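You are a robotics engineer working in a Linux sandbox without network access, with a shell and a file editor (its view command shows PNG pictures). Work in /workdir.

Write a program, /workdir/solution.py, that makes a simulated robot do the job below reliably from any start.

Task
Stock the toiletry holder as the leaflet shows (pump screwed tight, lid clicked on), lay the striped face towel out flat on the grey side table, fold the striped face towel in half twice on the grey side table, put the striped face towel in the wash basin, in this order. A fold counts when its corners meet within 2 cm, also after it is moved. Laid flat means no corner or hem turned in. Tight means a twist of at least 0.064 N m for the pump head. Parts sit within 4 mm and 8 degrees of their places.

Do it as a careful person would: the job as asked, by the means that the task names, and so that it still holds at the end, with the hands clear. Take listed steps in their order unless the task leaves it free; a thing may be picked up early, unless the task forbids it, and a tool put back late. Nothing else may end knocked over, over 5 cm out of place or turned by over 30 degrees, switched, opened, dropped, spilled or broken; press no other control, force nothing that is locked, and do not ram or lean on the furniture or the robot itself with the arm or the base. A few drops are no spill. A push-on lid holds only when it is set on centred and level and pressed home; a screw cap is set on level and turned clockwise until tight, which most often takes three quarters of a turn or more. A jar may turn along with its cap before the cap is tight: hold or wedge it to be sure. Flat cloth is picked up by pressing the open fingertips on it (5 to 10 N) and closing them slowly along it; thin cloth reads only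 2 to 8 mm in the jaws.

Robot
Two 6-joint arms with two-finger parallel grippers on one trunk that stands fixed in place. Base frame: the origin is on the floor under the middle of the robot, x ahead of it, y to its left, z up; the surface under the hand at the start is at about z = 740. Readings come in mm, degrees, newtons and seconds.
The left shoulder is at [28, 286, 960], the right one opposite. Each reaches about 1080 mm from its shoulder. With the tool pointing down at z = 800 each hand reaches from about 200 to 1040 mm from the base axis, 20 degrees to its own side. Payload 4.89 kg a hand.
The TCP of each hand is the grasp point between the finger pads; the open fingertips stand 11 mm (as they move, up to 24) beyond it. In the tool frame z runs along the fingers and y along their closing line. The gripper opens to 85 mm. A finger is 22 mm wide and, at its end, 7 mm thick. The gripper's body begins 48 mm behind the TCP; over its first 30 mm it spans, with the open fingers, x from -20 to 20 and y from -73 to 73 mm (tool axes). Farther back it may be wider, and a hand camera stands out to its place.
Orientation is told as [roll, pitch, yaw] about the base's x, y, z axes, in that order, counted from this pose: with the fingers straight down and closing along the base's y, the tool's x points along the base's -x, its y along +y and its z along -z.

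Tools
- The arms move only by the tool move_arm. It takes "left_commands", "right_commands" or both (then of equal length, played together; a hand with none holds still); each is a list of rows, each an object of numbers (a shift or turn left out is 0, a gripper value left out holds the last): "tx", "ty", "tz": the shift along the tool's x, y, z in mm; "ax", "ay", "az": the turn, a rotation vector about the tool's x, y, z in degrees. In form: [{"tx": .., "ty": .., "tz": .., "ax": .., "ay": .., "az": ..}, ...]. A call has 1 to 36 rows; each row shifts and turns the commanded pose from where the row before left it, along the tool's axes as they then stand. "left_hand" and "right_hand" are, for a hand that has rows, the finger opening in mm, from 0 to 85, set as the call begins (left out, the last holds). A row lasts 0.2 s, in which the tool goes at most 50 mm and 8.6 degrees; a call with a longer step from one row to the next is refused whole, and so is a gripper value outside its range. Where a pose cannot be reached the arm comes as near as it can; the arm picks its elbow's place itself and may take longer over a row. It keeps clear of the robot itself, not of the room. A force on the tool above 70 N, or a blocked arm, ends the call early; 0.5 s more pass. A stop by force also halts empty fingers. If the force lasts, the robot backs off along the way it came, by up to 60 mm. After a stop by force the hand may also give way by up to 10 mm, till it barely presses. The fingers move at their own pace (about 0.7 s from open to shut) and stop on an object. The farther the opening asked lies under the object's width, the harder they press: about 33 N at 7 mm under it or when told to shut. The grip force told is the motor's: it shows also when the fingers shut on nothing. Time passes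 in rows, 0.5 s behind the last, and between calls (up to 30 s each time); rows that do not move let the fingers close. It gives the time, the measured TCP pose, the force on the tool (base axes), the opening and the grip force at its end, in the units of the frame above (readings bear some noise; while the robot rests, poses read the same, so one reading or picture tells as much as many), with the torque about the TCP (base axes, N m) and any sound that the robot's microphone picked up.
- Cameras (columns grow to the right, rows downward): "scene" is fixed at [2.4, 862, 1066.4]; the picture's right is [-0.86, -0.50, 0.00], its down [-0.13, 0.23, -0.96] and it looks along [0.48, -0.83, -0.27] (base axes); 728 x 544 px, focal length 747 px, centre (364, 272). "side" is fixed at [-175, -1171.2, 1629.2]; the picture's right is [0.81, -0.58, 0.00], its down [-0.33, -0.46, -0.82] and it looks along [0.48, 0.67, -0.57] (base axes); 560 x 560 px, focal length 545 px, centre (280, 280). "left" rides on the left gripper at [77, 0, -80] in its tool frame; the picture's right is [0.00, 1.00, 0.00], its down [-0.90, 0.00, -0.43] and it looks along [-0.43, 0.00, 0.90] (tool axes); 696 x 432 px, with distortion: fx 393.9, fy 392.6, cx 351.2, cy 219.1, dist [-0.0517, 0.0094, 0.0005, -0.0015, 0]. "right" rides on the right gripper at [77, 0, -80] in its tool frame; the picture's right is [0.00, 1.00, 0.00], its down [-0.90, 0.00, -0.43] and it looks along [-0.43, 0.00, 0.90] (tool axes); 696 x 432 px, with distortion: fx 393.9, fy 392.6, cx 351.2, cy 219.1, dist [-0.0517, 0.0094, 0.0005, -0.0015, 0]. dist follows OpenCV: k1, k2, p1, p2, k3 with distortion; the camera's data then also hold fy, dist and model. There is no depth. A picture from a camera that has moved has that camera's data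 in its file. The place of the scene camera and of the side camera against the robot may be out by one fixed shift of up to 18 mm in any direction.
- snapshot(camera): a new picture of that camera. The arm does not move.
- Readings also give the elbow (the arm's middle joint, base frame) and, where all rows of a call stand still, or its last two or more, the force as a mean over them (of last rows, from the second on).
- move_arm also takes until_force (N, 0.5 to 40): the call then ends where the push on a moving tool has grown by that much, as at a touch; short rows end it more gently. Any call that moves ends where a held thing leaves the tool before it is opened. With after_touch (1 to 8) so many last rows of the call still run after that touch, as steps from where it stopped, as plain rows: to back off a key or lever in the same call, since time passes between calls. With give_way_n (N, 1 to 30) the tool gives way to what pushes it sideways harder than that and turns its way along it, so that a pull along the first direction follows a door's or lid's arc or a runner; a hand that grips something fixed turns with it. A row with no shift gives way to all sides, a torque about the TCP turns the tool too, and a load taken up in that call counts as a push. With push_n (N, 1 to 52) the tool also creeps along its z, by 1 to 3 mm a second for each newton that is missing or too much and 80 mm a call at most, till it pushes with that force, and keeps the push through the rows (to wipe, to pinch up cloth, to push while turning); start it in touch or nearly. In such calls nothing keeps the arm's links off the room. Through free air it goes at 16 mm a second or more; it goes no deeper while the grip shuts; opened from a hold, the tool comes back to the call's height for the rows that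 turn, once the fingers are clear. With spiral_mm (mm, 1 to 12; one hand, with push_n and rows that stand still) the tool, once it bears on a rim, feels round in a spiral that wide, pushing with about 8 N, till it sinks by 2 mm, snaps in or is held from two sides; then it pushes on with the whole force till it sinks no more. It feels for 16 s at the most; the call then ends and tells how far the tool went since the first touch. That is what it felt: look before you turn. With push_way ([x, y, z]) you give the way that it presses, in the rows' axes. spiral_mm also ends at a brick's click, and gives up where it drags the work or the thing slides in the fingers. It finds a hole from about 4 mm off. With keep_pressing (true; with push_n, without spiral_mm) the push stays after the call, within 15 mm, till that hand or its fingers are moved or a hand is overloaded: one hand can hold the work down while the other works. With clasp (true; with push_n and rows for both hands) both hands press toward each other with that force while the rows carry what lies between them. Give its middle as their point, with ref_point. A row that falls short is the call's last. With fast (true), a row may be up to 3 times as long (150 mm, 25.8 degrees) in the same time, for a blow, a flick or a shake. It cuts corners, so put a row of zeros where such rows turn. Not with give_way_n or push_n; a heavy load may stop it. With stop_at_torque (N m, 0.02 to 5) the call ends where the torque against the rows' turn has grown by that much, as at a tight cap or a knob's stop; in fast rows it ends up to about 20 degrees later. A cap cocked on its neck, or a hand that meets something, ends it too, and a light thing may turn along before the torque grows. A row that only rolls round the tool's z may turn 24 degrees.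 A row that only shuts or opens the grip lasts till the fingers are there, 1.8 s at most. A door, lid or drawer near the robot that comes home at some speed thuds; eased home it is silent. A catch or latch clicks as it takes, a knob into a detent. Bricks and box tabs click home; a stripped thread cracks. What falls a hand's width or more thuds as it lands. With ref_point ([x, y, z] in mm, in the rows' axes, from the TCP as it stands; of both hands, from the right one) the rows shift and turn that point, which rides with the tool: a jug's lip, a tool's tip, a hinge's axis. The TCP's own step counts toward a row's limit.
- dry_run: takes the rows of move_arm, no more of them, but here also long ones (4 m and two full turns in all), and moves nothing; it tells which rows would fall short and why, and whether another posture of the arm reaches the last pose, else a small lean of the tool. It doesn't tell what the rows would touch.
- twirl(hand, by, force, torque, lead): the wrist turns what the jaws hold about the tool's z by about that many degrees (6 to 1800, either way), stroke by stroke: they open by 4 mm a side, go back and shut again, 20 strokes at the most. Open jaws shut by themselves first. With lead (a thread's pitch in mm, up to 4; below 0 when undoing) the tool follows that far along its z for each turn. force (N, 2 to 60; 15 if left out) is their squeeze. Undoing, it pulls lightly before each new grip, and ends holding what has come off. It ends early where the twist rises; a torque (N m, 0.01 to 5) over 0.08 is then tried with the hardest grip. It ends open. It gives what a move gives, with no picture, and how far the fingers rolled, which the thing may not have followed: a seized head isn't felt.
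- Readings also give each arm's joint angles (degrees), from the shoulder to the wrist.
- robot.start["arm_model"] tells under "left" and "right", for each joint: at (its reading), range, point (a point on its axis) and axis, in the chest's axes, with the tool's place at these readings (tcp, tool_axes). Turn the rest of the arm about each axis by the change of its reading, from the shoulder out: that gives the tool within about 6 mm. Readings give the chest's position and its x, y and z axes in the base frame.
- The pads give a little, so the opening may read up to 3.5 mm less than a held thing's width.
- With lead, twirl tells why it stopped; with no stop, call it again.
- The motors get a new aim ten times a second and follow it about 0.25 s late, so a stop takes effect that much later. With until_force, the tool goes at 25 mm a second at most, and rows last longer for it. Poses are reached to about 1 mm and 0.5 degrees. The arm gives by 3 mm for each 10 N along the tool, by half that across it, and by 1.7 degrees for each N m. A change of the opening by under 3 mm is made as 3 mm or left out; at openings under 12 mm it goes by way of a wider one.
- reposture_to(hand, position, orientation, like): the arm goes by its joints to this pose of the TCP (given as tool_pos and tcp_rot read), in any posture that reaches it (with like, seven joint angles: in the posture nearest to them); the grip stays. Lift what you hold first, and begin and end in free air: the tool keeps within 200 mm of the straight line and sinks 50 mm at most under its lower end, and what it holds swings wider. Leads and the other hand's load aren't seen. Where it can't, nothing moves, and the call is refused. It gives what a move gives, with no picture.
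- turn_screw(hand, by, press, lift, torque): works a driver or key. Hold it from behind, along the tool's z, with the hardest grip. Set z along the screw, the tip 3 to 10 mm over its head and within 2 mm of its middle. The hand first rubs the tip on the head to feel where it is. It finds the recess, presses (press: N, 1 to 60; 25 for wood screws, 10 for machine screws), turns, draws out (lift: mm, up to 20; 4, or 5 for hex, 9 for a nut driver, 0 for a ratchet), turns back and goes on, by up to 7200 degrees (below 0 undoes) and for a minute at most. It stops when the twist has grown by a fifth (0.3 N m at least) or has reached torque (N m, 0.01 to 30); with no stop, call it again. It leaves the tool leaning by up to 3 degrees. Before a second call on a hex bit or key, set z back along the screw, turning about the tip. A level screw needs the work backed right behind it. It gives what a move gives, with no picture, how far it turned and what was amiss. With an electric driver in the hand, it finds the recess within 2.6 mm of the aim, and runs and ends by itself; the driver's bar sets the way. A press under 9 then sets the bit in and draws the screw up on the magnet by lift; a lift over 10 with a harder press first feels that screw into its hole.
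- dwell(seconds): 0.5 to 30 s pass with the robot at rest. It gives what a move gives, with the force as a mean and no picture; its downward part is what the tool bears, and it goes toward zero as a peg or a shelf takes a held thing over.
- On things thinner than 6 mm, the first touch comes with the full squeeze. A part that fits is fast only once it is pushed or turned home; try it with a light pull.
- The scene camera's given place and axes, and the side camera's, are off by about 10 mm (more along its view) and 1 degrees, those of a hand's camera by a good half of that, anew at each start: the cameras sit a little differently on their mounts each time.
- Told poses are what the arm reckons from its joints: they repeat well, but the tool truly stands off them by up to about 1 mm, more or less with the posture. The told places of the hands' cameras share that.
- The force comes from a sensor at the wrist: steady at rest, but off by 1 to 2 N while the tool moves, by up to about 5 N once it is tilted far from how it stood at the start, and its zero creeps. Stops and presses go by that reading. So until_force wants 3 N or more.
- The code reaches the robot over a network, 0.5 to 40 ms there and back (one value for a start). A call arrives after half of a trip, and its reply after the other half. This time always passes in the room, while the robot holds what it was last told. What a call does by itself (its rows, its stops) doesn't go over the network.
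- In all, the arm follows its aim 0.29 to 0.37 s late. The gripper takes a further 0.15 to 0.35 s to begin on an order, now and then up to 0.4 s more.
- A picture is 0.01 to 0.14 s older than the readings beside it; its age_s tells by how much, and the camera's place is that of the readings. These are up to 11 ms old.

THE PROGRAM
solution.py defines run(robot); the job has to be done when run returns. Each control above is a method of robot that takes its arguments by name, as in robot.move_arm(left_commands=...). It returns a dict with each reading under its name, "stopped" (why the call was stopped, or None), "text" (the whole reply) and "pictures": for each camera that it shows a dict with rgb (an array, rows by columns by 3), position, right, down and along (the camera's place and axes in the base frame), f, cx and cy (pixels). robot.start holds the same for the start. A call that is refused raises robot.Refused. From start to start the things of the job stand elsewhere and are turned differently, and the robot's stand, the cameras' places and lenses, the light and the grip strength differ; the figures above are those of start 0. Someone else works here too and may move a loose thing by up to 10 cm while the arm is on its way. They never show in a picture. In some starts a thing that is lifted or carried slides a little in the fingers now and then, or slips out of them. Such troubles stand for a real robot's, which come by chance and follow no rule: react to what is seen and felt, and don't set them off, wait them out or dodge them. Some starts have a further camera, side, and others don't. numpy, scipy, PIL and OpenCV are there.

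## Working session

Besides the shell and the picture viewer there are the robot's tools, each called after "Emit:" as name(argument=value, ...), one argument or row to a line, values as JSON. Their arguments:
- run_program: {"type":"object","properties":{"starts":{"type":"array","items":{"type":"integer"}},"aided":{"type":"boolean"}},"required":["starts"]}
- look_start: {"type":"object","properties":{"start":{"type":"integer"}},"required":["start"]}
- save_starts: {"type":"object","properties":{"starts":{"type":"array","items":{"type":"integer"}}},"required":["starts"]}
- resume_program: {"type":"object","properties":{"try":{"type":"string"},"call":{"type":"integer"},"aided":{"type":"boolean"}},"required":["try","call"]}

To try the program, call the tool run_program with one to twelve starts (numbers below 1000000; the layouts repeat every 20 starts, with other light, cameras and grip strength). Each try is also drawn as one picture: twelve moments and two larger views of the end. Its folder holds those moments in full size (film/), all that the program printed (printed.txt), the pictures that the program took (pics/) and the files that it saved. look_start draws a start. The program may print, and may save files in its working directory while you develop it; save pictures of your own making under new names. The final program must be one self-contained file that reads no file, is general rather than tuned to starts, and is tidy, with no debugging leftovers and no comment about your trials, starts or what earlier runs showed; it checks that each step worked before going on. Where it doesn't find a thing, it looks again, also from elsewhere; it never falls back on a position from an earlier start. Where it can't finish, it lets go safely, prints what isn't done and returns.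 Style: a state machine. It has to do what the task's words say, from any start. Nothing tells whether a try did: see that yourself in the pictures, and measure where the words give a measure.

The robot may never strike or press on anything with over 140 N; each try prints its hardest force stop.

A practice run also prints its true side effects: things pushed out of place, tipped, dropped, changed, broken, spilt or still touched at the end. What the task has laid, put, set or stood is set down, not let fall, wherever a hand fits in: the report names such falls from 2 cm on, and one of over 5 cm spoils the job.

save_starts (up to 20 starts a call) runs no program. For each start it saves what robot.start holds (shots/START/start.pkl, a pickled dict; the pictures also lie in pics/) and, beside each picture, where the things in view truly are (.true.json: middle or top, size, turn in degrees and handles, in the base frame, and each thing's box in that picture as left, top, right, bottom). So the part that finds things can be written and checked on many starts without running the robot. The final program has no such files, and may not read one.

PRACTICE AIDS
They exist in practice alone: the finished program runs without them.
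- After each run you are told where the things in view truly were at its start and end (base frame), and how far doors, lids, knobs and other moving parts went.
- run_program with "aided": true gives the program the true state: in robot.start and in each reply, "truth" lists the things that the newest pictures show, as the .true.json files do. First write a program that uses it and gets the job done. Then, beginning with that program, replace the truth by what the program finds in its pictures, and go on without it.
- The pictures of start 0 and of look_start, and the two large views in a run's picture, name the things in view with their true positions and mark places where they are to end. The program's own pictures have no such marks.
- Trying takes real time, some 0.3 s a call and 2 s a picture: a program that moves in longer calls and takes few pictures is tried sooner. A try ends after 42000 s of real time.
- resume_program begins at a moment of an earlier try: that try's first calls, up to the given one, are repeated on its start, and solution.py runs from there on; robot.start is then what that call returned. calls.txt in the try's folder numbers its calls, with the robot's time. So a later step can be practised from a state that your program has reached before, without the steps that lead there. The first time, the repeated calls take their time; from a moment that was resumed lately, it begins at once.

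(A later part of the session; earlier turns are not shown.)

Emit:
run_program(
  starts=[1,2,5,11,12,15,16,17,0,10,18,4],
  aided=true,
)

```text
start 1: the program ran to its end; ended at 118 s after 76 calls; force stops 0; side effects: none; picture: runs/014_start1/film.png
truly, at the start (base frame, mm): toiletry holder middle [510.0, 225.0, 763.0], turned -90.0 degrees; body wash bottle middle [370.0, 323.0, 787.0], turned 42.0 degrees; soap dish middle [390.0, 145.0, 755.0], turned -90.0 degrees; guest soap middle [287.0, 339.0, 757.0], turned -54.0 degrees; sipping beaker middle [260.0, 106.0, 781.0], turned 82.0 degrees; pump head middle [415.0, 254.0, 764.0], turned 8.0 degrees; spout lid middle [290.0, 224.0, 761.0], turned -90.0 degrees; striped face towel middle [466.0, -134.0, 765.0], its own corners [[530.0, -21.0, 743.0], [462.0, -179.0, 742.0], [507.0, -246.0, 743.0], [373.0, -8.0, 746.0]], 28% lying open; grey side table top [560.0, -120.0, 740.0], turned -90.0 degrees; basin top [471.0, -450.0, 744.0], turned -84.0 degrees; green school t-shirt middle [728.0, 245.0, 772.0], its own corners (two of the hem, then the upper outer ends) [[649.0, 240.0, 741.0], [721.0, 248.0, 741.0], [777.0, 146.0, 741.0], [673.0, 322.0, 741.0]], the middle of its top edge [812.0, 222.0, 745.0], 20% lying open; wash basin middle [471.0, -450.0, 765.0], turned -84.0 degrees; bed bath leaflet middle [784.0, -130.0, 873.0], turned -87.0 degrees; spiral notebook middle [745.0, 550.0, 783.0], turned -180.0 degrees; pump stand middle [390.0, 231.0, 771.0], turned -90.0 degrees; toiletry board middle [410.0, 225.0, 743.0], turned -90.0 degrees
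truly, at the end (base frame, mm): toiletry holder middle [510.0, 225.0, 763.0], turned -90.0 degrees; body wash bottle middle [511.0, 306.0, 796.0], turned 90.0 degrees; soap dish middle [390.0, 145.0, 755.0], turned -90.0 degrees; guest soap middle [287.0, 339.0, 757.0], turned -54.0 degrees; sipping beaker middle [260.0, 106.0, 781.0], turned 82.0 degrees; pump head middle [507.0, 306.0, 832.0], turned -90.0 degrees; spout lid middle [290.0, 224.0, 761.0], turned -90.0 degrees; striped face towel middle [466.0, -134.0, 765.0], its own corners [[530.0, -21.0, 743.0], [462.0, -179.0, 742.0], [507.0, -246.0, 743.0], [373.0, -8.0, 746.0]], 28% lying open; grey side table top [560.0, -120.0, 740.0], turned -90.0 degrees; basin top [471.0, -450.0, 744.0], turned -84.0 degrees; pump stand middle [390.0, 230.0, 771.0], turned -92.0 degrees; toiletry board middle [410.0, 225.0, 743.0], turned -90.0 degrees; wash basin middle [471.0, -450.0, 765.0], turned -84.0 degrees; green school t-shirt middle [728.0, 245.0, 772.0], its own corners (two of the hem, then the upper outer ends) [[649.0, 240.0, 741.0], [721.0, 248.0, 741.0], [777.0, 146.0, 741.0], [673.0, 322.0, 741.0]], the middle of its top edge [812.0, 222.0, 745.0], 20% lying open
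screw TypeError("'NoneType' object is not subscriptable")

start 2: the program ran to its end; ended at 573 s after 346 calls; force stops 0; side effects: wc pump is still touched; picture: runs/014_start2/film.png
truly, at the start (base frame, mm): toiletry holder middle [570.0, 323.0, 763.0], turned -95.0 degrees; body wash bottle middle [471.0, 436.0, 787.0], turned -109.0 degrees; soap dish middle [444.0, 253.0, 755.0], turned -95.0 degrees; guest soap middle [299.0, 435.0, 755.0], turned -22.0 degrees; sipping beaker middle [320.0, 240.0, 781.0], turned -166.0 degrees; pump head middle [437.0, 318.0, 765.0], turned -29.0 degrees; spout lid middle [316.0, 326.0, 761.0], turned -112.0 degrees; striped face towel middle [499.0, -30.0, 765.0], its own corners [[581.0, 46.0, 743.0], [495.0, -81.0, 742.0], [531.0, -145.0, 743.0], [419.0, 98.0, 746.0]], 28% lying open; grey side table top [610.0, -20.0, 740.0], turned -90.0 degrees; basin top [490.0, -395.0, 744.0], turned -90.0 degrees; pump stand middle [451.0, 339.0, 771.0], turned -95.0 degrees; toiletry board middle [470.0, 331.0, 743.0], turned -95.0 degrees; bed bath leaflet middle [775.0, -18.0, 873.0], turned -85.0 degrees; wash basin middle [490.0, -395.0, 765.0], turned -90.0 degrees; green school t-shirt middle [778.0, 344.0, 772.0], its own corners (two of the hem, then the upper outer ends) [[699.0, 340.0, 741.0], [771.0, 348.0, 741.0], [827.0, 246.0, 741.0], [723.0, 421.0, 741.0]], the middle of its top edge [862.0, 321.0, 745.0], 20% lying open
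truly, at the end (base frame, mm): toiletry holder middle [570.0, 323.0, 763.0], turned -95.0 degrees; body wash bottle middle [577.0, 403.0, 796.0], turned 175.0 degrees; soap dish middle [444.0, 253.0, 755.0], turned -95.0 degrees; guest soap middle [299.0, 435.0, 755.0], turned -21.0 degrees; sipping beaker middle [320.0, 240.0, 781.0], turned -166.0 degrees; pump head middle [573.0, 406.0, 889.0], turned -141.0 degrees; spout lid middle [316.0, 327.0, 761.0], turned -112.0 degrees; striped face towel middle [499.0, -30.0, 765.0], its own corners [[581.0, 46.0, 743.0], [495.0, -81.0, 742.0], [531.0, -145.0, 743.0], [419.0, 98.0, 746.0]], 28% lying open; grey side table top [610.0, -20.0, 740.0], turned -90.0 degrees; basin top [490.0, -395.0, 744.0], turned -90.0 degrees; pump stand middle [451.0, 339.0, 771.0], turned -95.0 degrees; toiletry board middle [470.0, 331.0, 743.0], turned -95.0 degrees; green school t-shirt middle [778.0, 344.0, 772.0], its own corners (two of the hem, then the upper outer ends) [[699.0, 340.0, 741.0], [771.0, 348.0, 741.0], [827.0, 246.0, 741.0], [723.0, 421.0, 741.0]], the middle of its top edge [862.0, 321.0, 745.0], 20% lying open; spiral notebook middle [795.0, 650.0, 783.0], turned -180.0 degrees; wash basin middle [490.0, -395.0, 765.0], turned -90.0 degrees; art kit box front wall middle [782.0, 325.0, 526.0], turned to -0.0 degrees (shut 90.0, open 0.0)
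truly, parts that move: art kit box front wall turns from 90 (shut) to 0 (open) degrees: -0 at the start, -0 to -0 on the way, -0 at the end
bring the holder is not where it was
bring the holder is not where it was
bring the pump met something above its seat
bring the holder is not where it was
bring the holder is not where it was
bring the holder is not where it was

start 5: the program ran to its end; ended at 529 s after 383 calls; force stops 0; side effects: wc beaker on the floor; wc lid on the floor; picture: runs/014_start5/film.png
truly, at the start (base frame, mm): toiletry holder middle [614.0, 356.0, 763.0], turned 101.0 degrees; body wash bottle middle [505.0, 463.0, 787.0], turned -63.0 degrees; soap dish middle [490.0, 295.0, 755.0], turned -90.0 degrees; guest soap middle [426.0, 485.0, 757.0], turned 171.0 degrees; sipping beaker middle [388.0, 290.0, 781.0], turned -90.0 degrees; pump head middle [484.0, 381.0, 785.0], turned -90.0 degrees; spout lid middle [402.0, 372.0, 761.0], turned -90.0 degrees; striped face towel middle [544.0, 32.0, 765.0], its own corners [[618.0, 129.0, 743.0], [541.0, -15.0, 742.0], [577.0, -83.0, 743.0], [463.0, 169.0, 746.0]], 28% lying open; grey side table top [660.0, 30.0, 740.0], turned -90.0 degrees; basin top [512.0, -315.0, 744.0], turned -79.0 degrees; pump stand middle [490.0, 381.0, 771.0], turned -90.0 degrees; toiletry board middle [510.0, 375.0, 743.0], turned -90.0 degrees; wash basin middle [512.0, -315.0, 765.0], turned -79.0 degrees; bed bath leaflet middle [890.0, 25.0, 873.0], turned -92.0 degrees; green school t-shirt middle [828.0, 394.0, 772.0], its own corners (two of the hem, then the upper outer ends) [[749.0, 390.0, 741.0], [821.0, 398.0, 741.0], [877.0, 296.0, 741.0], [773.0, 471.0, 741.0]], the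 middle of its top edge [912.0, 371.0, 745.0], 20% lying open
truly, at the end (base frame, mm): toiletry holder middle [614.0, 356.0, 763.0], turned 102.0 degrees; body wash bottle middle [630.0, 277.0, 796.0], turned -81.0 degrees; soap dish middle [615.0, 350.0, 764.0], turned -78.0 degrees; guest soap middle [615.0, 350.0, 778.0], turned 102.0 degrees; sipping beaker middle [232.0, 694.0, 25.0], turned -10.0 degrees; pump head middle [626.0, 279.0, 826.0], turned -108.0 degrees; spout lid middle [239.0, 735.0, 28.0], turned -8.0 degrees; striped face towel middle [544.0, 32.0, 765.0], its own corners [[618.0, 129.0, 743.0], [541.0, -15.0, 742.0], [577.0, -83.0, 743.0], [463.0, 169.0, 746.0]], 28% lying open; grey side table top [660.0, 30.0, 740.0], turned -90.0 degrees; basin top [512.0, -315.0, 744.0], turned -79.0 degrees; pump stand middle [490.0, 381.0, 771.0], turned -90.0 degrees; toiletry board middle [510.0, 375.0, 743.0], turned -90.0 degrees; wash basin middle [512.0, -315.0, 765.0], turned -79.0 degrees
survey not found: dish
press the hand was stopped: stopped in row 3 (left hand): the held thing left the tool; the commanded pose is now the measured one
put_aside the hand was stopped: stopped in row 16 (left hand): the held thing left the tool; the commanded pose is now the measured one
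survey not found: beaker, lid
survey not found: beaker, lid
survey not found: beaker, lid

start 11: the program ran to its end; ended at 982 s after 617 calls; force stops 0; side effects: none; picture: runs/014_start11/film.png
truly, at the start (base frame, mm): toiletry holder middle [539.0, 253.0, 762.0], turned 76.0 degrees; body wash bottle middle [426.0, 420.0, 787.0], turned 72.0 degrees; soap dish middle [386.0, 249.0, 755.0], turned -92.0 degrees; guest soap middle [266.0, 419.0, 757.0], turned 142.0 degrees; sipping beaker middle [534.0, 433.0, 781.0], turned 37.0 degrees; pump head middle [417.0, 313.0, 758.0], turned -48.0 degrees; spout lid middle [318.0, 324.0, 761.0], turned 167.0 degrees; striped face towel middle [466.0, -34.0, 765.0], its own corners [[530.0, 79.0, 743.0], [462.0, -80.0, 742.0], [507.0, -146.0, 743.0], [373.0, 92.0, 746.0]], 28% lying open; grey side table top [560.0, -20.0, 740.0], turned -90.0 degrees; basin top [405.0, -347.0, 744.0], turned -91.0 degrees; bed bath leaflet middle [773.0, -10.0, 873.0], turned -93.0 degrees; pump stand middle [388.0, 335.0, 771.0], turned -92.0 degrees; toiletry board middle [408.0, 328.0, 743.0], turned -92.0 degrees; wash basin middle [405.0, -347.0, 765.0], turned -91.0 degrees; green school t-shirt middle [728.0, 344.0, 772.0], its own corners (two of the hem, then the upper outer ends) [[649.0, 340.0, 741.0], [721.0, 348.0, 741.0], [777.0, 246.0, 741.0], [673.0, 421.0, 741.0]], the middle of its top edge [812.0, 321.0, 745.0], 20% lying open
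truly, at the end (base frame, mm): toiletry holder middle [541.0, 256.0, 762.0], turned 68.0 degrees; body wash bottle middle [511.0, 182.0, 793.0], turned 158.0 degrees; soap dish middle [540.0, 252.0, 762.0], turned -112.0 degrees; guest soap middle [543.0, 251.0, 776.0], turned -112.0 degrees; sipping beaker middle [569.0, 324.0, 789.0], turned -20.0 degrees; pump head middle [513.0, 185.0, 823.0], turned 148.0 degrees; spout lid middle [467.0, 407.0, 761.0], turned 51.0 degrees; striped face towel middle [466.0, -34.0, 765.0], its own corners [[530.0, 79.0, 743.0], [462.0, -80.0, 742.0], [507.0, -146.0, 743.0], [373.0, 92.0, 746.0]], 28% lying open; grey side table top [560.0, -20.0, 740.0], turned -90.0 degrees; basin top [405.0, -347.0, 744.0], turned -91.0 degrees; pump stand middle [388.0, 335.0, 771.0], turned -91.0 degrees; toiletry board middle [408.0, 329.0, 743.0], turned -91.0 degrees; wash basin middle [405.0, -347.0, 765.0], turned -91.0 degrees; green school t-shirt middle [728.0, 344.0, 772.0], its own corners (two of the hem, then the upper outer ends) [[649.0, 340.0, 741.0], [721.0, 348.0, 741.0], [777.0, 246.0, 741.0], [673.0, 421.0, 741.0]], the middle of its top edge [812.0, 321.0, 745.0], 20% lying open
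truly, parts that move: art kit box left side turns from 90 (shut) to 0 (open) degrees: 0 at the start, 0 to 0 on the way, 0 at the end; art kit box left back ear turns from 90 (shut) to 0 (open) degrees: 0 at the start, 0 to 0 on the way, 0 at the end
seat the bottle does not go into its seat
take the fingers met something on the way to the bottle
take the hand was stopped: stopped in row 4 (left hand): the held thing left the tool; the commanded pose is now the measured one
take there is no way to take the pump
survey not found: soap
take there is no way to take the pump

start 12: the program ran to its end; ended at 489 s after 371 calls; force stops 0; side effects: none; picture: runs/014_start12/film.png
truly, at the start (base frame, mm): toiletry holder middle [571.0, 325.0, 763.0], turned -91.0 degrees; body wash bottle middle [489.0, 439.0, 787.0], turned 81.0 degrees; soap dish middle [450.0, 247.0, 755.0], turned -91.0 degrees; guest soap middle [357.0, 408.0, 757.0], turned -91.0 degrees; sipping beaker middle [348.0, 243.0, 781.0], turned -91.0 degrees; pump head middle [442.0, 298.0, 764.0], turned -162.0 degrees; spout lid middle [351.0, 327.0, 761.0], turned -91.0 degrees; striped face towel middle [504.0, -15.0, 764.0], its own corners [[574.0, 92.0, 743.0], [497.0, -60.0, 742.0], [531.0, -130.0, 743.0], [420.0, 105.0, 746.0]], 27% lying open; grey side table top [610.0, -20.0, 740.0], turned -90.0 degrees; basin top [523.0, -365.0, 744.0], turned -92.0 degrees; bed bath leaflet middle [791.0, -10.0, 873.0], turned -95.0 degrees; green school t-shirt middle [778.0, 344.0, 772.0], its own corners (two of the hem, then the upper outer ends) [[699.0, 340.0, 741.0], [771.0, 348.0, 741.0], [827.0, 246.0, 741.0], [723.0, 421.0, 741.0]], the middle of its top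 edge [862.0, 321.0, 745.0], 20% lying open; wash basin middle [523.0, -365.0, 765.0], turned -92.0 degrees; pump stand middle [451.0, 333.0, 771.0], turned -91.0 degrees; toiletry board middle [471.0, 326.0, 743.0], turned -91.0 degrees; spiral notebook middle [795.0, 650.0, 783.0], turned -180.0 degrees
truly, at the end (base frame, mm): toiletry holder middle [572.0, 326.0, 763.0], turned -91.0 degrees; body wash bottle middle [575.0, 405.0, 796.0], turned 89.0 degrees; soap dish middle [572.0, 330.0, 764.0], turned 89.0 degrees; guest soap middle [573.0, 330.0, 778.0], turned -91.0 degrees; sipping beaker middle [348.0, 243.0, 781.0], turned -91.0 degrees; pump head middle [572.0, 409.0, 826.0], turned -146.0 degrees; spout lid middle [352.0, 327.0, 761.0], turned -91.0 degrees; striped face towel middle [504.0, -15.0, 764.0], its own corners [[574.0, 92.0, 743.0], [497.0, -60.0, 742.0], [531.0, -130.0, 743.0], [420.0, 105.0, 746.0]], 27% lying open; grey side table top [610.0, -20.0, 740.0], turned -90.0 degrees; basin top [523.0, -365.0, 744.0], turned -92.0 degrees; pump stand middle [452.0, 333.0, 771.0], turned -91.0 degrees; toiletry board middle [472.0, 327.0, 743.0], turned -91.0 degrees; wash basin middle [523.0, -365.0, 765.0], turned -92.0 degrees
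truly, parts that move: art kit box front wall turns from 90 (shut) to 0 (open) degrees: -0 at the start, -0 to -0 on the way, -0 at the end
survey not found: dish
take there is no way to take the soap
survey not found: dish
survey not found: dish
survey not found: dish
survey not found: dish

start 15: the program ran to its end; ended at 480 s after 339 calls; force stops 0; side effects: none; picture: runs/014_start15/film.png
truly, at the start (base frame, mm): toiletry holder middle [601.0, 291.0, 763.0], turned -79.0 degrees; body wash bottle middle [487.0, 361.0, 787.0], turned -120.0 degrees; soap dish middle [440.0, 195.0, 755.0], turned -90.0 degrees; guest soap middle [307.0, 362.0, 757.0], turned -137.0 degrees; sipping beaker middle [338.0, 190.0, 781.0], turned -90.0 degrees; pump head middle [464.0, 296.0, 764.0], turned 125.0 degrees; spout lid middle [325.0, 271.0, 761.0], turned 46.0 degrees; striped face towel middle [474.0, -57.0, 764.0], its own corners [[549.0, 40.0, 743.0], [476.0, -102.0, 742.0], [510.0, -164.0, 747.0], [411.0, 80.0, 746.0]], 27% lying open; grey side table top [610.0, -70.0, 740.0], turned -90.0 degrees; basin top [528.0, -429.0, 744.0], turned -94.0 degrees; bed bath leaflet middle [810.0, -76.0, 873.0], turned -84.0 degrees; pump stand middle [440.0, 281.0, 771.0], turned -90.0 degrees; toiletry board middle [460.0, 275.0, 743.0], turned -90.0 degrees; green school t-shirt middle [778.0, 294.0, 772.0], its own corners (two of the hem, then the upper outer ends) [[699.0, 290.0, 741.0], [771.0, 298.0, 741.0], [827.0, 196.0, 741.0], [723.0, 371.0, 741.0]], the middle of its top edge [862.0, 271.0, 745.0], 20% lying open; wash basin middle [528.0, -429.0, 765.0], turned -94.0 degrees; spiral notebook middle [795.0, 600.0, 783.0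], turned -180.0 degrees
truly, at the end (base frame, mm): toiletry holder middle [602.0, 291.0, 763.0], turned -79.0 degrees; body wash bottle middle [587.0, 370.0, 796.0], turned -171.0 degrees; soap dish middle [602.0, 296.0, 764.0], turned -79.0 degrees; guest soap middle [605.0, 294.0, 778.0], turned -79.0 degrees; sipping beaker middle [338.0, 190.0, 781.0], turned -90.0 degrees; pump head middle [585.0, 373.0, 826.0], turned -148.0 degrees; spout lid middle [326.0, 271.0, 761.0], turned 46.0 degrees; striped face towel middle [474.0, -57.0, 764.0], its own corners [[549.0, 40.0, 743.0], [476.0, -102.0, 742.0], [510.0, -164.0, 747.0], [411.0, 80.0, 746.0]], 27% lying open; grey side table top [610.0, -70.0, 740.0], turned -90.0 degrees; basin top [528.0, -429.0, 744.0], turned -94.0 degrees; pump stand middle [441.0, 281.0, 771.0], turned -90.0 degrees; toiletry board middle [461.0, 275.0, 743.0], turned -90.0 degrees; wash basin middle [528.0, -429.0, 765.0], turned -94.0 degrees
truly, parts that move: art kit box left front ear turns from 90 (shut) to 0 (open) degrees: -0 at the start, -0 to -0 on the way, -0 at the end
take the fingers met something on the way to the pump
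survey not found: dish
survey not found: dish
survey not found: dish
survey not found: dish
survey not found: dish

start 16: the program ran to its end; ended at 517 s after 325 calls; force stops 0; side effects: none; picture: runs/014_start16/film.png
truly, at the start (base frame, mm): toiletry holder middle [590.0, 376.0, 763.0], turned -108.0 degrees; body wash bottle middle [420.0, 485.0, 787.0], turned 127.0 degrees; soap dish middle [440.0, 295.0, 755.0], turned -90.0 degrees; guest soap middle [308.0, 462.0, 757.0], turned -118.0 degrees; sipping beaker middle [313.0, 243.0, 779.0], turned -72.0 degrees; pump head middle [428.0, 357.0, 763.0], turned -32.0 degrees; spout lid middle [340.0, 374.0, 761.0], turned -90.0 degrees; striped face towel middle [483.0, 27.0, 764.0], its own corners [[543.0, 140.0, 743.0], [479.0, -20.0, 742.0], [521.0, -87.0, 743.0], [397.0, 157.0, 746.0]], 29% lying open; grey side table top [610.0, 30.0, 740.0], turned -90.0 degrees; basin top [587.0, -338.0, 744.0], turned -91.0 degrees; pump stand middle [440.0, 381.0, 771.0], turned -90.0 degrees; toiletry board middle [460.0, 375.0, 743.0], turned -90.0 degrees; green school t-shirt middle [778.0, 394.0, 772.0], its own corners (two of the hem, then the upper outer ends) [[699.0, 390.0, 741.0], [771.0, 398.0, 741.0], [827.0, 296.0, 741.0], [723.0, 471.0, 741.0]], the middle of its top edge [862.0, 371.0, 745.0], 20% lying open; bed bath leaflet middle [741.0, 19.0, 873.0], turned -89.0 degrees; wash basin middle [587.0, -338.0, 765.0], turned -91.0 degrees; spiral notebook middle [795.0, 700.0, 783.0], turned -180.0 degrees
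truly, at the end (base frame, mm): toiletry holder middle [587.0, 373.0, 764.0], turned -105.0 degrees; body wash bottle middle [612.0, 451.0, 795.0], turned 74.0 degrees; soap dish middle [589.0, 377.0, 764.0], turned -105.0 degrees; guest soap middle [592.0, 375.0, 778.0], turned -105.0 degrees; sipping beaker middle [314.0, 243.0, 779.0], turned -73.0 degrees; pump head middle [613.0, 455.0, 824.0], turned -167.0 degrees; spout lid middle [340.0, 374.0, 761.0], turned -90.0 degrees; striped face towel middle [483.0, 27.0, 764.0], its own corners [[543.0, 140.0, 743.0], [479.0, -20.0, 742.0], [521.0, -87.0, 743.0], [397.0, 157.0, 746.0]], 29% lying open; grey side table top [610.0, 30.0, 740.0], turned -90.0 degrees; basin top [587.0, -338.0, 744.0], turned -91.0 degrees; pump stand middle [440.0, 381.0, 771.0], turned -90.0 degrees; toiletry board middle [460.0, 375.0, 743.0], turned -90.0 degrees; wash basin middle [587.0, -338.0, 765.0], turned -91.0 degrees
truly, parts that move: art kit box right front ear turns from 90 (shut) to 0 (open) degrees: -0 at the start, -0 to -0 on the way, -0 at the end
bring the hand was stopped: stopped in row 5 (left hand): the held thing left the tool; the commanded pose is now the measured one
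bring the holder is not where it was
bring the holder is not where it was
survey not found: dish
survey not found: dish
survey not found: dish

start 17: the program ran to its end; ended at 471 s after 313 calls; force stops 0; side effects: none; picture: runs/014_start17/film.png
truly, at the start (base frame, mm): toiletry holder middle [660.0, 325.0, 763.0], turned -90.0 degrees; body wash bottle middle [529.0, 428.0, 787.0], turned -156.0 degrees; soap dish middle [531.0, 262.0, 755.0], turned 92.0 degrees; guest soap middle [424.0, 410.0, 757.0], turned 147.0 degrees; sipping beaker middle [403.0, 223.0, 781.0], turned 80.0 degrees; pump head middle [534.0, 331.0, 785.0], turned -90.0 degrees; spout lid middle [422.0, 323.0, 761.0], turned -107.0 degrees; striped face towel middle [615.0, -49.0, 765.0], its own corners [[678.0, 63.0, 743.0], [612.0, -96.0, 742.0], [653.0, -161.0, 743.0], [522.0, 79.0, 746.0]], 28% lying open; grey side table top [710.0, -20.0, 740.0], turned -90.0 degrees; basin top [601.0, -377.0, 744.0], turned -94.0 degrees; pump stand middle [540.0, 331.0, 771.0], turned -90.0 degrees; toiletry board middle [560.0, 325.0, 743.0], turned -90.0 degrees; wash basin middle [601.0, -377.0, 765.0], turned -94.0 degrees; bed bath leaflet middle [850.0, -9.0, 873.0], turned -88.0 degrees; green school t-shirt middle [878.0, 344.0, 772.0], its own corners (two of the hem, then the upper outer ends) [[799.0, 340.0, 741.0], [871.0, 348.0, 741.0], [927.0, 246.0, 741.0], [823.0, 421.0, 741.0]], the middle of its top edge [962.0, 321.0, 745.0], 20% lying open
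truly, at the end (base frame, mm): toiletry holder middle [659.0, 325.0, 763.0], turned -90.0 degrees; body wash bottle middle [659.0, 405.0, 796.0], turned 180.0 degrees; soap dish middle [659.0, 331.0, 764.0], turned 89.0 degrees; guest soap middle [662.0, 331.0, 778.0], turned 89.0 degrees; sipping beaker middle [659.0, 251.0, 790.0], turned 45.0 degrees; pump head middle [655.0, 405.0, 826.0], turned -90.0 degrees; spout lid middle [422.0, 323.0, 761.0], turned -107.0 degrees; striped face towel middle [615.0, -49.0, 765.0], its own corners [[678.0, 63.0, 743.0], [612.0, -96.0, 742.0], [653.0, -161.0, 743.0], [522.0, 79.0, 746.0]], 28% lying open; grey side table top [710.0, -20.0, 740.0], turned -90.0 degrees; basin top [601.0, -377.0, 744.0], turned -94.0 degrees; pump stand middle [540.0, 331.0, 771.0], turned -90.0 degrees; toiletry board middle [560.0, 325.0, 743.0], turned -90.0 degrees; green school t-shirt middle [878.0, 344.0, 772.0], its own corners (two of the hem, then the upper outer ends) [[799.0, 340.0, 741.0], [871.0, 348.0, 741.0], [927.0, 246.0, 741.0], [823.0, 421.0, 741.0]], the middle of its top edge [962.0, 321.0, 745.0], 20% lying open; wash basin middle [601.0, -377.0, 765.0], turned -94.0 degrees
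take there is no way to take the bottle
take there is no way to take the bottle
take there is no way to take the bottle
take there is no way to take the bottle
take there is no way to take the bottle
take there is no way to take the bottle

start 0: the program ran to its end; ended at 385 s after 231 calls; force stops 0; side effects: none; picture: runs/014_start0/film.png
truly, at the start (base frame, mm): toiletry holder middle [591.0, 197.0, 763.0], turned 98.0 degrees; body wash bottle middle [424.0, 360.0, 786.0], turned 135.0 degrees; soap dish middle [434.0, 147.0, 755.0], turned -93.0 degrees; guest soap middle [347.0, 311.0, 757.0], turned -93.0 degrees; sipping beaker middle [315.0, 124.0, 781.0], turned 3.0 degrees; pump head middle [396.0, 232.0, 764.0], turned 104.0 degrees; spout lid middle [338.0, 231.0, 761.0], turned -93.0 degrees; striped face towel middle [502.0, -110.0, 763.0], its own corners [[585.0, -27.0, 743.0], [505.0, -152.0, 742.0], [535.0, -220.0, 743.0], [437.0, 30.0, 746.0]], 28% lying open; grey side table top [610.0, -120.0, 740.0], turned -90.0 degrees; basin top [445.0, -445.0, 744.0], turned -93.0 degrees; bed bath leaflet middle [828.0, -127.0, 873.0], turned -94.0 degrees; pump stand middle [438.0, 232.0, 771.0], turned -93.0 degrees; toiletry board middle [458.0, 225.0, 743.0], turned -93.0 degrees; wash basin middle [445.0, -445.0, 765.0], turned -93.0 degrees; green school t-shirt middle [778.0, 244.0, 772.0], its own corners (two of the hem, then the upper outer ends) [[699.0, 240.0, 741.0], [771.0, 248.0, 741.0], [827.0, 146.0, 741.0], [723.0, 321.0, 741.0]], the middle of its top edge [862.0, 221.0, 745.0], 20% lying open
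truly, at the end (base frame, mm): toiletry holder middle [593.0, 193.0, 764.0], turned 98.0 degrees; body wash bottle middle [608.0, 114.0, 794.0], turned 98.0 degrees; soap dish middle [595.0, 188.0, 764.0], turned -81.0 degrees; guest soap middle [347.0, 311.0, 757.0], turned -93.0 degrees; sipping beaker middle [315.0, 124.0, 781.0], turned 3.0 degrees; pump head middle [611.0, 117.0, 824.0], turned 170.0 degrees; spout lid middle [338.0, 231.0, 761.0], turned -93.0 degrees; striped face towel middle [502.0, -110.0, 763.0], its own corners [[585.0, -27.0, 743.0], [505.0, -152.0, 742.0], [535.0, -220.0, 743.0], [437.0, 30.0, 746.0]], 28% lying open; grey side table top [610.0, -120.0, 740.0], turned -90.0 degrees; basin top [445.0, -445.0, 744.0], turned -93.0 degrees; pump stand middle [438.0, 232.0, 771.0], turned -93.0 degrees; toiletry board middle [458.0, 225.0, 743.0], turned -93.0 degrees; wash basin middle [445.0, -445.0, 765.0], turned -93.0 degrees; green school t-shirt middle [778.0, 244.0, 772.0], its own corners (two of the hem, then the upper outer ends) [[699.0, 240.0, 741.0], [771.0, 248.0, 741.0], [827.0, 146.0, 741.0], [723.0, 321.0, 741.0]], the middle of its top edge [862.0, 221.0, 745.0], 20% lying open
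truly, parts that move: art kit box right side turns from 90 (shut) to 0 (open) degrees: 0 at the start, 0 to 0 on the way, 0 at the end; art kit box right front ear turns from 90 (shut) to 0 (open) degrees: -0 at the start, -0 to -0 on the way, -0 at the end
seat the bottle does not go into its seat
take there is no way to take the pump
take there is no way to take the bottle
take there is no way to take the bottle
take there is no way to take the bottle
take there is no way to take the bottle

start 10: the program ran to its end; ended at 332 s after 222 calls; force stops 0; side effects: none; picture: runs/014_start10/film.png
truly, at the start (base frame, mm): toiletry holder middle [621.0, 374.0, 763.0], turned -91.0 degrees; body wash bottle middle [503.0, 456.0, 787.0], turned -91.0 degrees; soap dish middle [500.0, 296.0, 755.0], turned -91.0 degrees; guest soap middle [379.0, 482.0, 757.0], turned -31.0 degrees; sipping beaker middle [398.0, 293.0, 781.0], turned -91.0 degrees; pump head middle [496.0, 382.0, 785.0], turned -91.0 degrees; spout lid middle [401.0, 377.0, 761.0], turned -91.0 degrees; striped face towel middle [572.0, 49.0, 765.0], its own corners [[649.0, 150.0, 743.0], [577.0, 1.0, 742.0], [601.0, -61.0, 743.0], [505.0, 197.0, 746.0]], 28% lying open; grey side table top [660.0, 30.0, 740.0], turned -90.0 degrees; basin top [553.0, -306.0, 744.0], turned -95.0 degrees; pump stand middle [501.0, 382.0, 771.0], turned -91.0 degrees; toiletry board middle [521.0, 376.0, 743.0], turned -91.0 degrees; green school t-shirt middle [828.0, 394.0, 772.0], its own corners (two of the hem, then the upper outer ends) [[749.0, 390.0, 741.0], [821.0, 398.0, 741.0], [877.0, 296.0, 741.0], [773.0, 471.0, 741.0]], the middle of its top edge [912.0, 371.0,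 745.0], 20% lying open; bed bath leaflet middle [855.0, 39.0, 873.0], turned -96.0 degrees; wash basin middle [553.0, -306.0, 765.0], turned -95.0 degrees; spiral notebook middle [845.0, 700.0, 783.0], turned -180.0 degrees
truly, at the end (base frame, mm): toiletry holder middle [621.0, 374.0, 763.0], turned -91.0 degrees; body wash bottle middle [623.0, 454.0, 796.0], turned -93.0 degrees; soap dish middle [621.0, 379.0, 764.0], turned 89.0 degrees; guest soap middle [622.0, 379.0, 778.0], turned -91.0 degrees; sipping beaker middle [397.0, 293.0, 781.0], turned -91.0 degrees; pump head middle [619.0, 453.0, 826.0], turned -86.0 degrees; spout lid middle [401.0, 377.0, 761.0], turned -91.0 degrees; striped face towel middle [572.0, 49.0, 765.0], its own corners [[649.0, 150.0, 743.0], [577.0, 1.0, 742.0], [601.0, -61.0, 743.0], [505.0, 197.0, 746.0]], 28% lying open; grey side table top [660.0, 30.0, 740.0], turned -90.0 degrees; basin top [553.0, -306.0, 744.0], turned -95.0 degrees; pump stand middle [501.0, 382.0, 771.0], turned -91.0 degrees; toiletry board middle [521.0, 376.0, 743.0], turned -91.0 degrees; green school t-shirt middle [828.0, 394.0, 772.0], its own corners (two of the hem, then the upper outer ends) [[749.0, 390.0, 741.0], [821.0, 398.0, 741.0], [877.0, 296.0, 741.0], [773.0, 471.0, 741.0]], the middle of its top edge [912.0, 371.0, 745.0], 20% lying open; wash basin middle [553.0, -306.0, 765.0], turned -95.0 degrees
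survey not found: dish
take there is no way to take the dish
take there is no way to take the dish
take there is no way to take the dish
take there is no way to take the dish
take there is no way to take the dish

start 18: the program ran to its end; ended at 420 s after 292 calls; force stops 0; side effects: none; picture: runs/014_start18/film.png
truly, at the start (base frame, mm): toiletry holder middle [522.0, 301.0, 763.0], turned 93.0 degrees; body wash bottle middle [375.0, 364.0, 787.0], turned 100.0 degrees; soap dish middle [390.0, 195.0, 755.0], turned -90.0 degrees; guest soap middle [242.0, 393.0, 755.0], turned 176.0 degrees; sipping beaker middle [257.0, 175.0, 781.0], turned -40.0 degrees; pump head middle [437.0, 276.0, 758.0], turned -35.0 degrees; spout lid middle [262.0, 273.0, 761.0], turned 89.0 degrees; striped face towel middle [471.0, -70.0, 765.0], its own corners [[541.0, 36.0, 743.0], [467.0, -121.0, 742.0], [503.0, -185.0, 743.0], [387.0, 59.0, 746.0]], 28% lying open; grey side table top [560.0, -70.0, 740.0], turned -90.0 degrees; basin top [426.0, -418.0, 744.0], turned -98.0 degrees; green school t-shirt middle [728.0, 294.0, 772.0], its own corners (two of the hem, then the upper outer ends) [[649.0, 290.0, 741.0], [721.0, 298.0, 741.0], [777.0, 196.0, 741.0], [673.0, 371.0, 741.0]], the middle of its top edge [812.0, 271.0, 745.0], 20% lying open; toiletry board middle [410.0, 275.0, 743.0], turned -90.0 degrees; pump stand middle [390.0, 281.0, 771.0], turned -90.0 degrees; bed bath leaflet middle [749.0, -47.0, 873.0], turned -86.0 degrees; wash basin middle [426.0, -418.0, 765.0], turned -98.0 degrees; spiral notebook middle [745.0, 600.0, 783.0], turned -180.0 degrees
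truly, at the end (base frame, mm): toiletry holder middle [522.0, 301.0, 763.0], turned 93.0 degrees; body wash bottle middle [526.0, 221.0, 796.0], turned 91.0 degrees; soap dish middle [522.0, 296.0, 764.0], turned -87.0 degrees; guest soap middle [522.0, 296.0, 778.0], turned -86.0 degrees; sipping beaker middle [257.0, 175.0, 781.0], turned -40.0 degrees; pump head middle [526.0, 225.0, 826.0], turned -173.0 degrees; spout lid middle [262.0, 273.0, 761.0], turned 89.0 degrees; striped face towel middle [471.0, -70.0, 765.0], its own corners [[541.0, 36.0, 743.0], [467.0, -121.0, 742.0], [503.0, -185.0, 743.0], [387.0, 59.0, 746.0]], 28% lying open; grey side table top [560.0, -70.0, 740.0], turned -90.0 degrees; basin top [426.0, -418.0, 744.0], turned -98.0 degrees; pump stand middle [390.0, 281.0, 771.0], turned -90.0 degrees; toiletry board middle [410.0, 275.0, 743.0], turned -90.0 degrees; wash basin middle [426.0, -418.0, 765.0], turned -98.0 degrees; green school t-shirt middle [728.0, 294.0, 772.0], its own corners (two of the hem, then the upper outer ends) [[649.0, 290.0, 741.0], [721.0, 298.0, 741.0], [777.0, 196.0, 741.0], [673.0, 371.0, 741.0]], the middle of its top edge [812.0, 271.0, 745.0], 20% lying open
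truly, parts that move: art kit box front wall turns from 90 (shut) to 0 (open) degrees: -0 at the start, -0 to -0 on the way, -0 at the end
survey not found: dish
take there is no way to take the dish
take there is no way to take the dish
take there is no way to take the dish
survey not found: dish
survey not found: dish

start 4: the program ran to its end; ended at 626 s after 408 calls; force stops 0; side effects: none; picture: runs/014_start4/film.png
truly, at the start (base frame, mm): toiletry holder middle [652.0, 243.0, 763.0], turned 85.0 degrees; body wash bottle middle [565.0, 426.0, 783.0], turned 87.0 degrees; soap dish middle [540.0, 195.0, 755.0], turned -90.0 degrees; guest soap middle [461.0, 386.0, 757.0], turned 12.0 degrees; sipping beaker middle [438.0, 190.0, 781.0], turned -90.0 degrees; pump head middle [517.0, 294.0, 764.0], turned -123.0 degrees; spout lid middle [421.0, 293.0, 761.0], turned 155.0 degrees; striped face towel middle [600.0, -91.0, 764.0], its own corners [[670.0, 15.0, 743.0], [599.0, -142.0, 742.0], [642.0, -201.0, 743.0], [509.0, 37.0, 746.0]], 28% lying open; grey side table top [710.0, -70.0, 740.0], turned -90.0 degrees; basin top [639.0, -430.0, 744.0], turned -85.0 degrees; green school t-shirt middle [878.0, 294.0, 772.0], its own corners (two of the hem, then the upper outer ends) [[799.0, 290.0, 741.0], [871.0, 298.0, 741.0], [927.0, 196.0, 741.0], [823.0, 371.0, 741.0]], the middle of its top edge [962.0, 271.0, 745.0], 20% lying open; pump stand middle [540.0, 281.0, 771.0], turned -90.0 degrees; toiletry board middle [560.0, 275.0, 743.0], turned -90.0 degrees; spiral notebook middle [895.0, 600.0, 783.0], turned -180.0 degrees; bed bath leaflet middle [909.0, -73.0, 873.0], turned -88.0 degrees; wash basin middle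 [639.0, -430.0, 765.0], turned -85.0 degrees
truly, at the end (base frame, mm): toiletry holder middle [655.0, 244.0, 763.0], turned 85.0 degrees; body wash bottle middle [648.0, 164.0, 796.0], turned 83.0 degrees; soap dish middle [655.0, 239.0, 764.0], turned 85.0 degrees; guest soap middle [654.0, 240.0, 778.0], turned -95.0 degrees; sipping beaker middle [661.0, 318.0, 790.0], turned -122.0 degrees; pump head middle [648.0, 168.0, 826.0], turned 177.0 degrees; spout lid middle [661.0, 318.0, 832.0], turned -103.0 degrees; striped face towel middle [600.0, -91.0, 764.0], its own corners [[670.0, 15.0, 743.0], [599.0, -142.0, 742.0], [642.0, -201.0, 743.0], [509.0, 37.0, 746.0]], 28% lying open; grey side table top [710.0, -70.0, 740.0], turned -90.0 degrees; basin top [639.0, -430.0, 744.0], turned -85.0 degrees; pump stand middle [541.0, 282.0, 771.0], turned -90.0 degrees; toiletry board middle [561.0, 275.0, 743.0], turned -90.0 degrees; green school t-shirt middle [878.0, 294.0, 772.0], its own corners (two of the hem, then the upper outer ends) [[799.0, 290.0, 741.0], [871.0, 298.0, 741.0], [927.0, 196.0, 741.0], [823.0, 371.0, 741.0]], the middle of its top edge [962.0, 271.0, 745.0], 20% lying open; spiral notebook middle [895.0, 600.0, 783.0], turned -180.0 degrees; wash basin middle [639.0, -430.0, 765.0], turned -85.0 degrees
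press the hand was stopped: stopped in row 3 (left hand): the held thing left the tool; the commanded pose is now the measured one
put_aside the hand fell short of its goal
press the hand was stopped: stopped in row 4 (left hand): the held thing left the tool; the commanded pose is now the measured one
press the hand was stopped: stopped in row 4 (left hand): the held thing left the tool; the commanded pose is now the measured one
press the hand was stopped: stopped in row 2 (left hand): the held thing left the tool; the commanded pose is now the measured one
press the hand was stopped: stopped in row 4 (left hand): the held thing left the tool; the commanded pose is now the measured one
```

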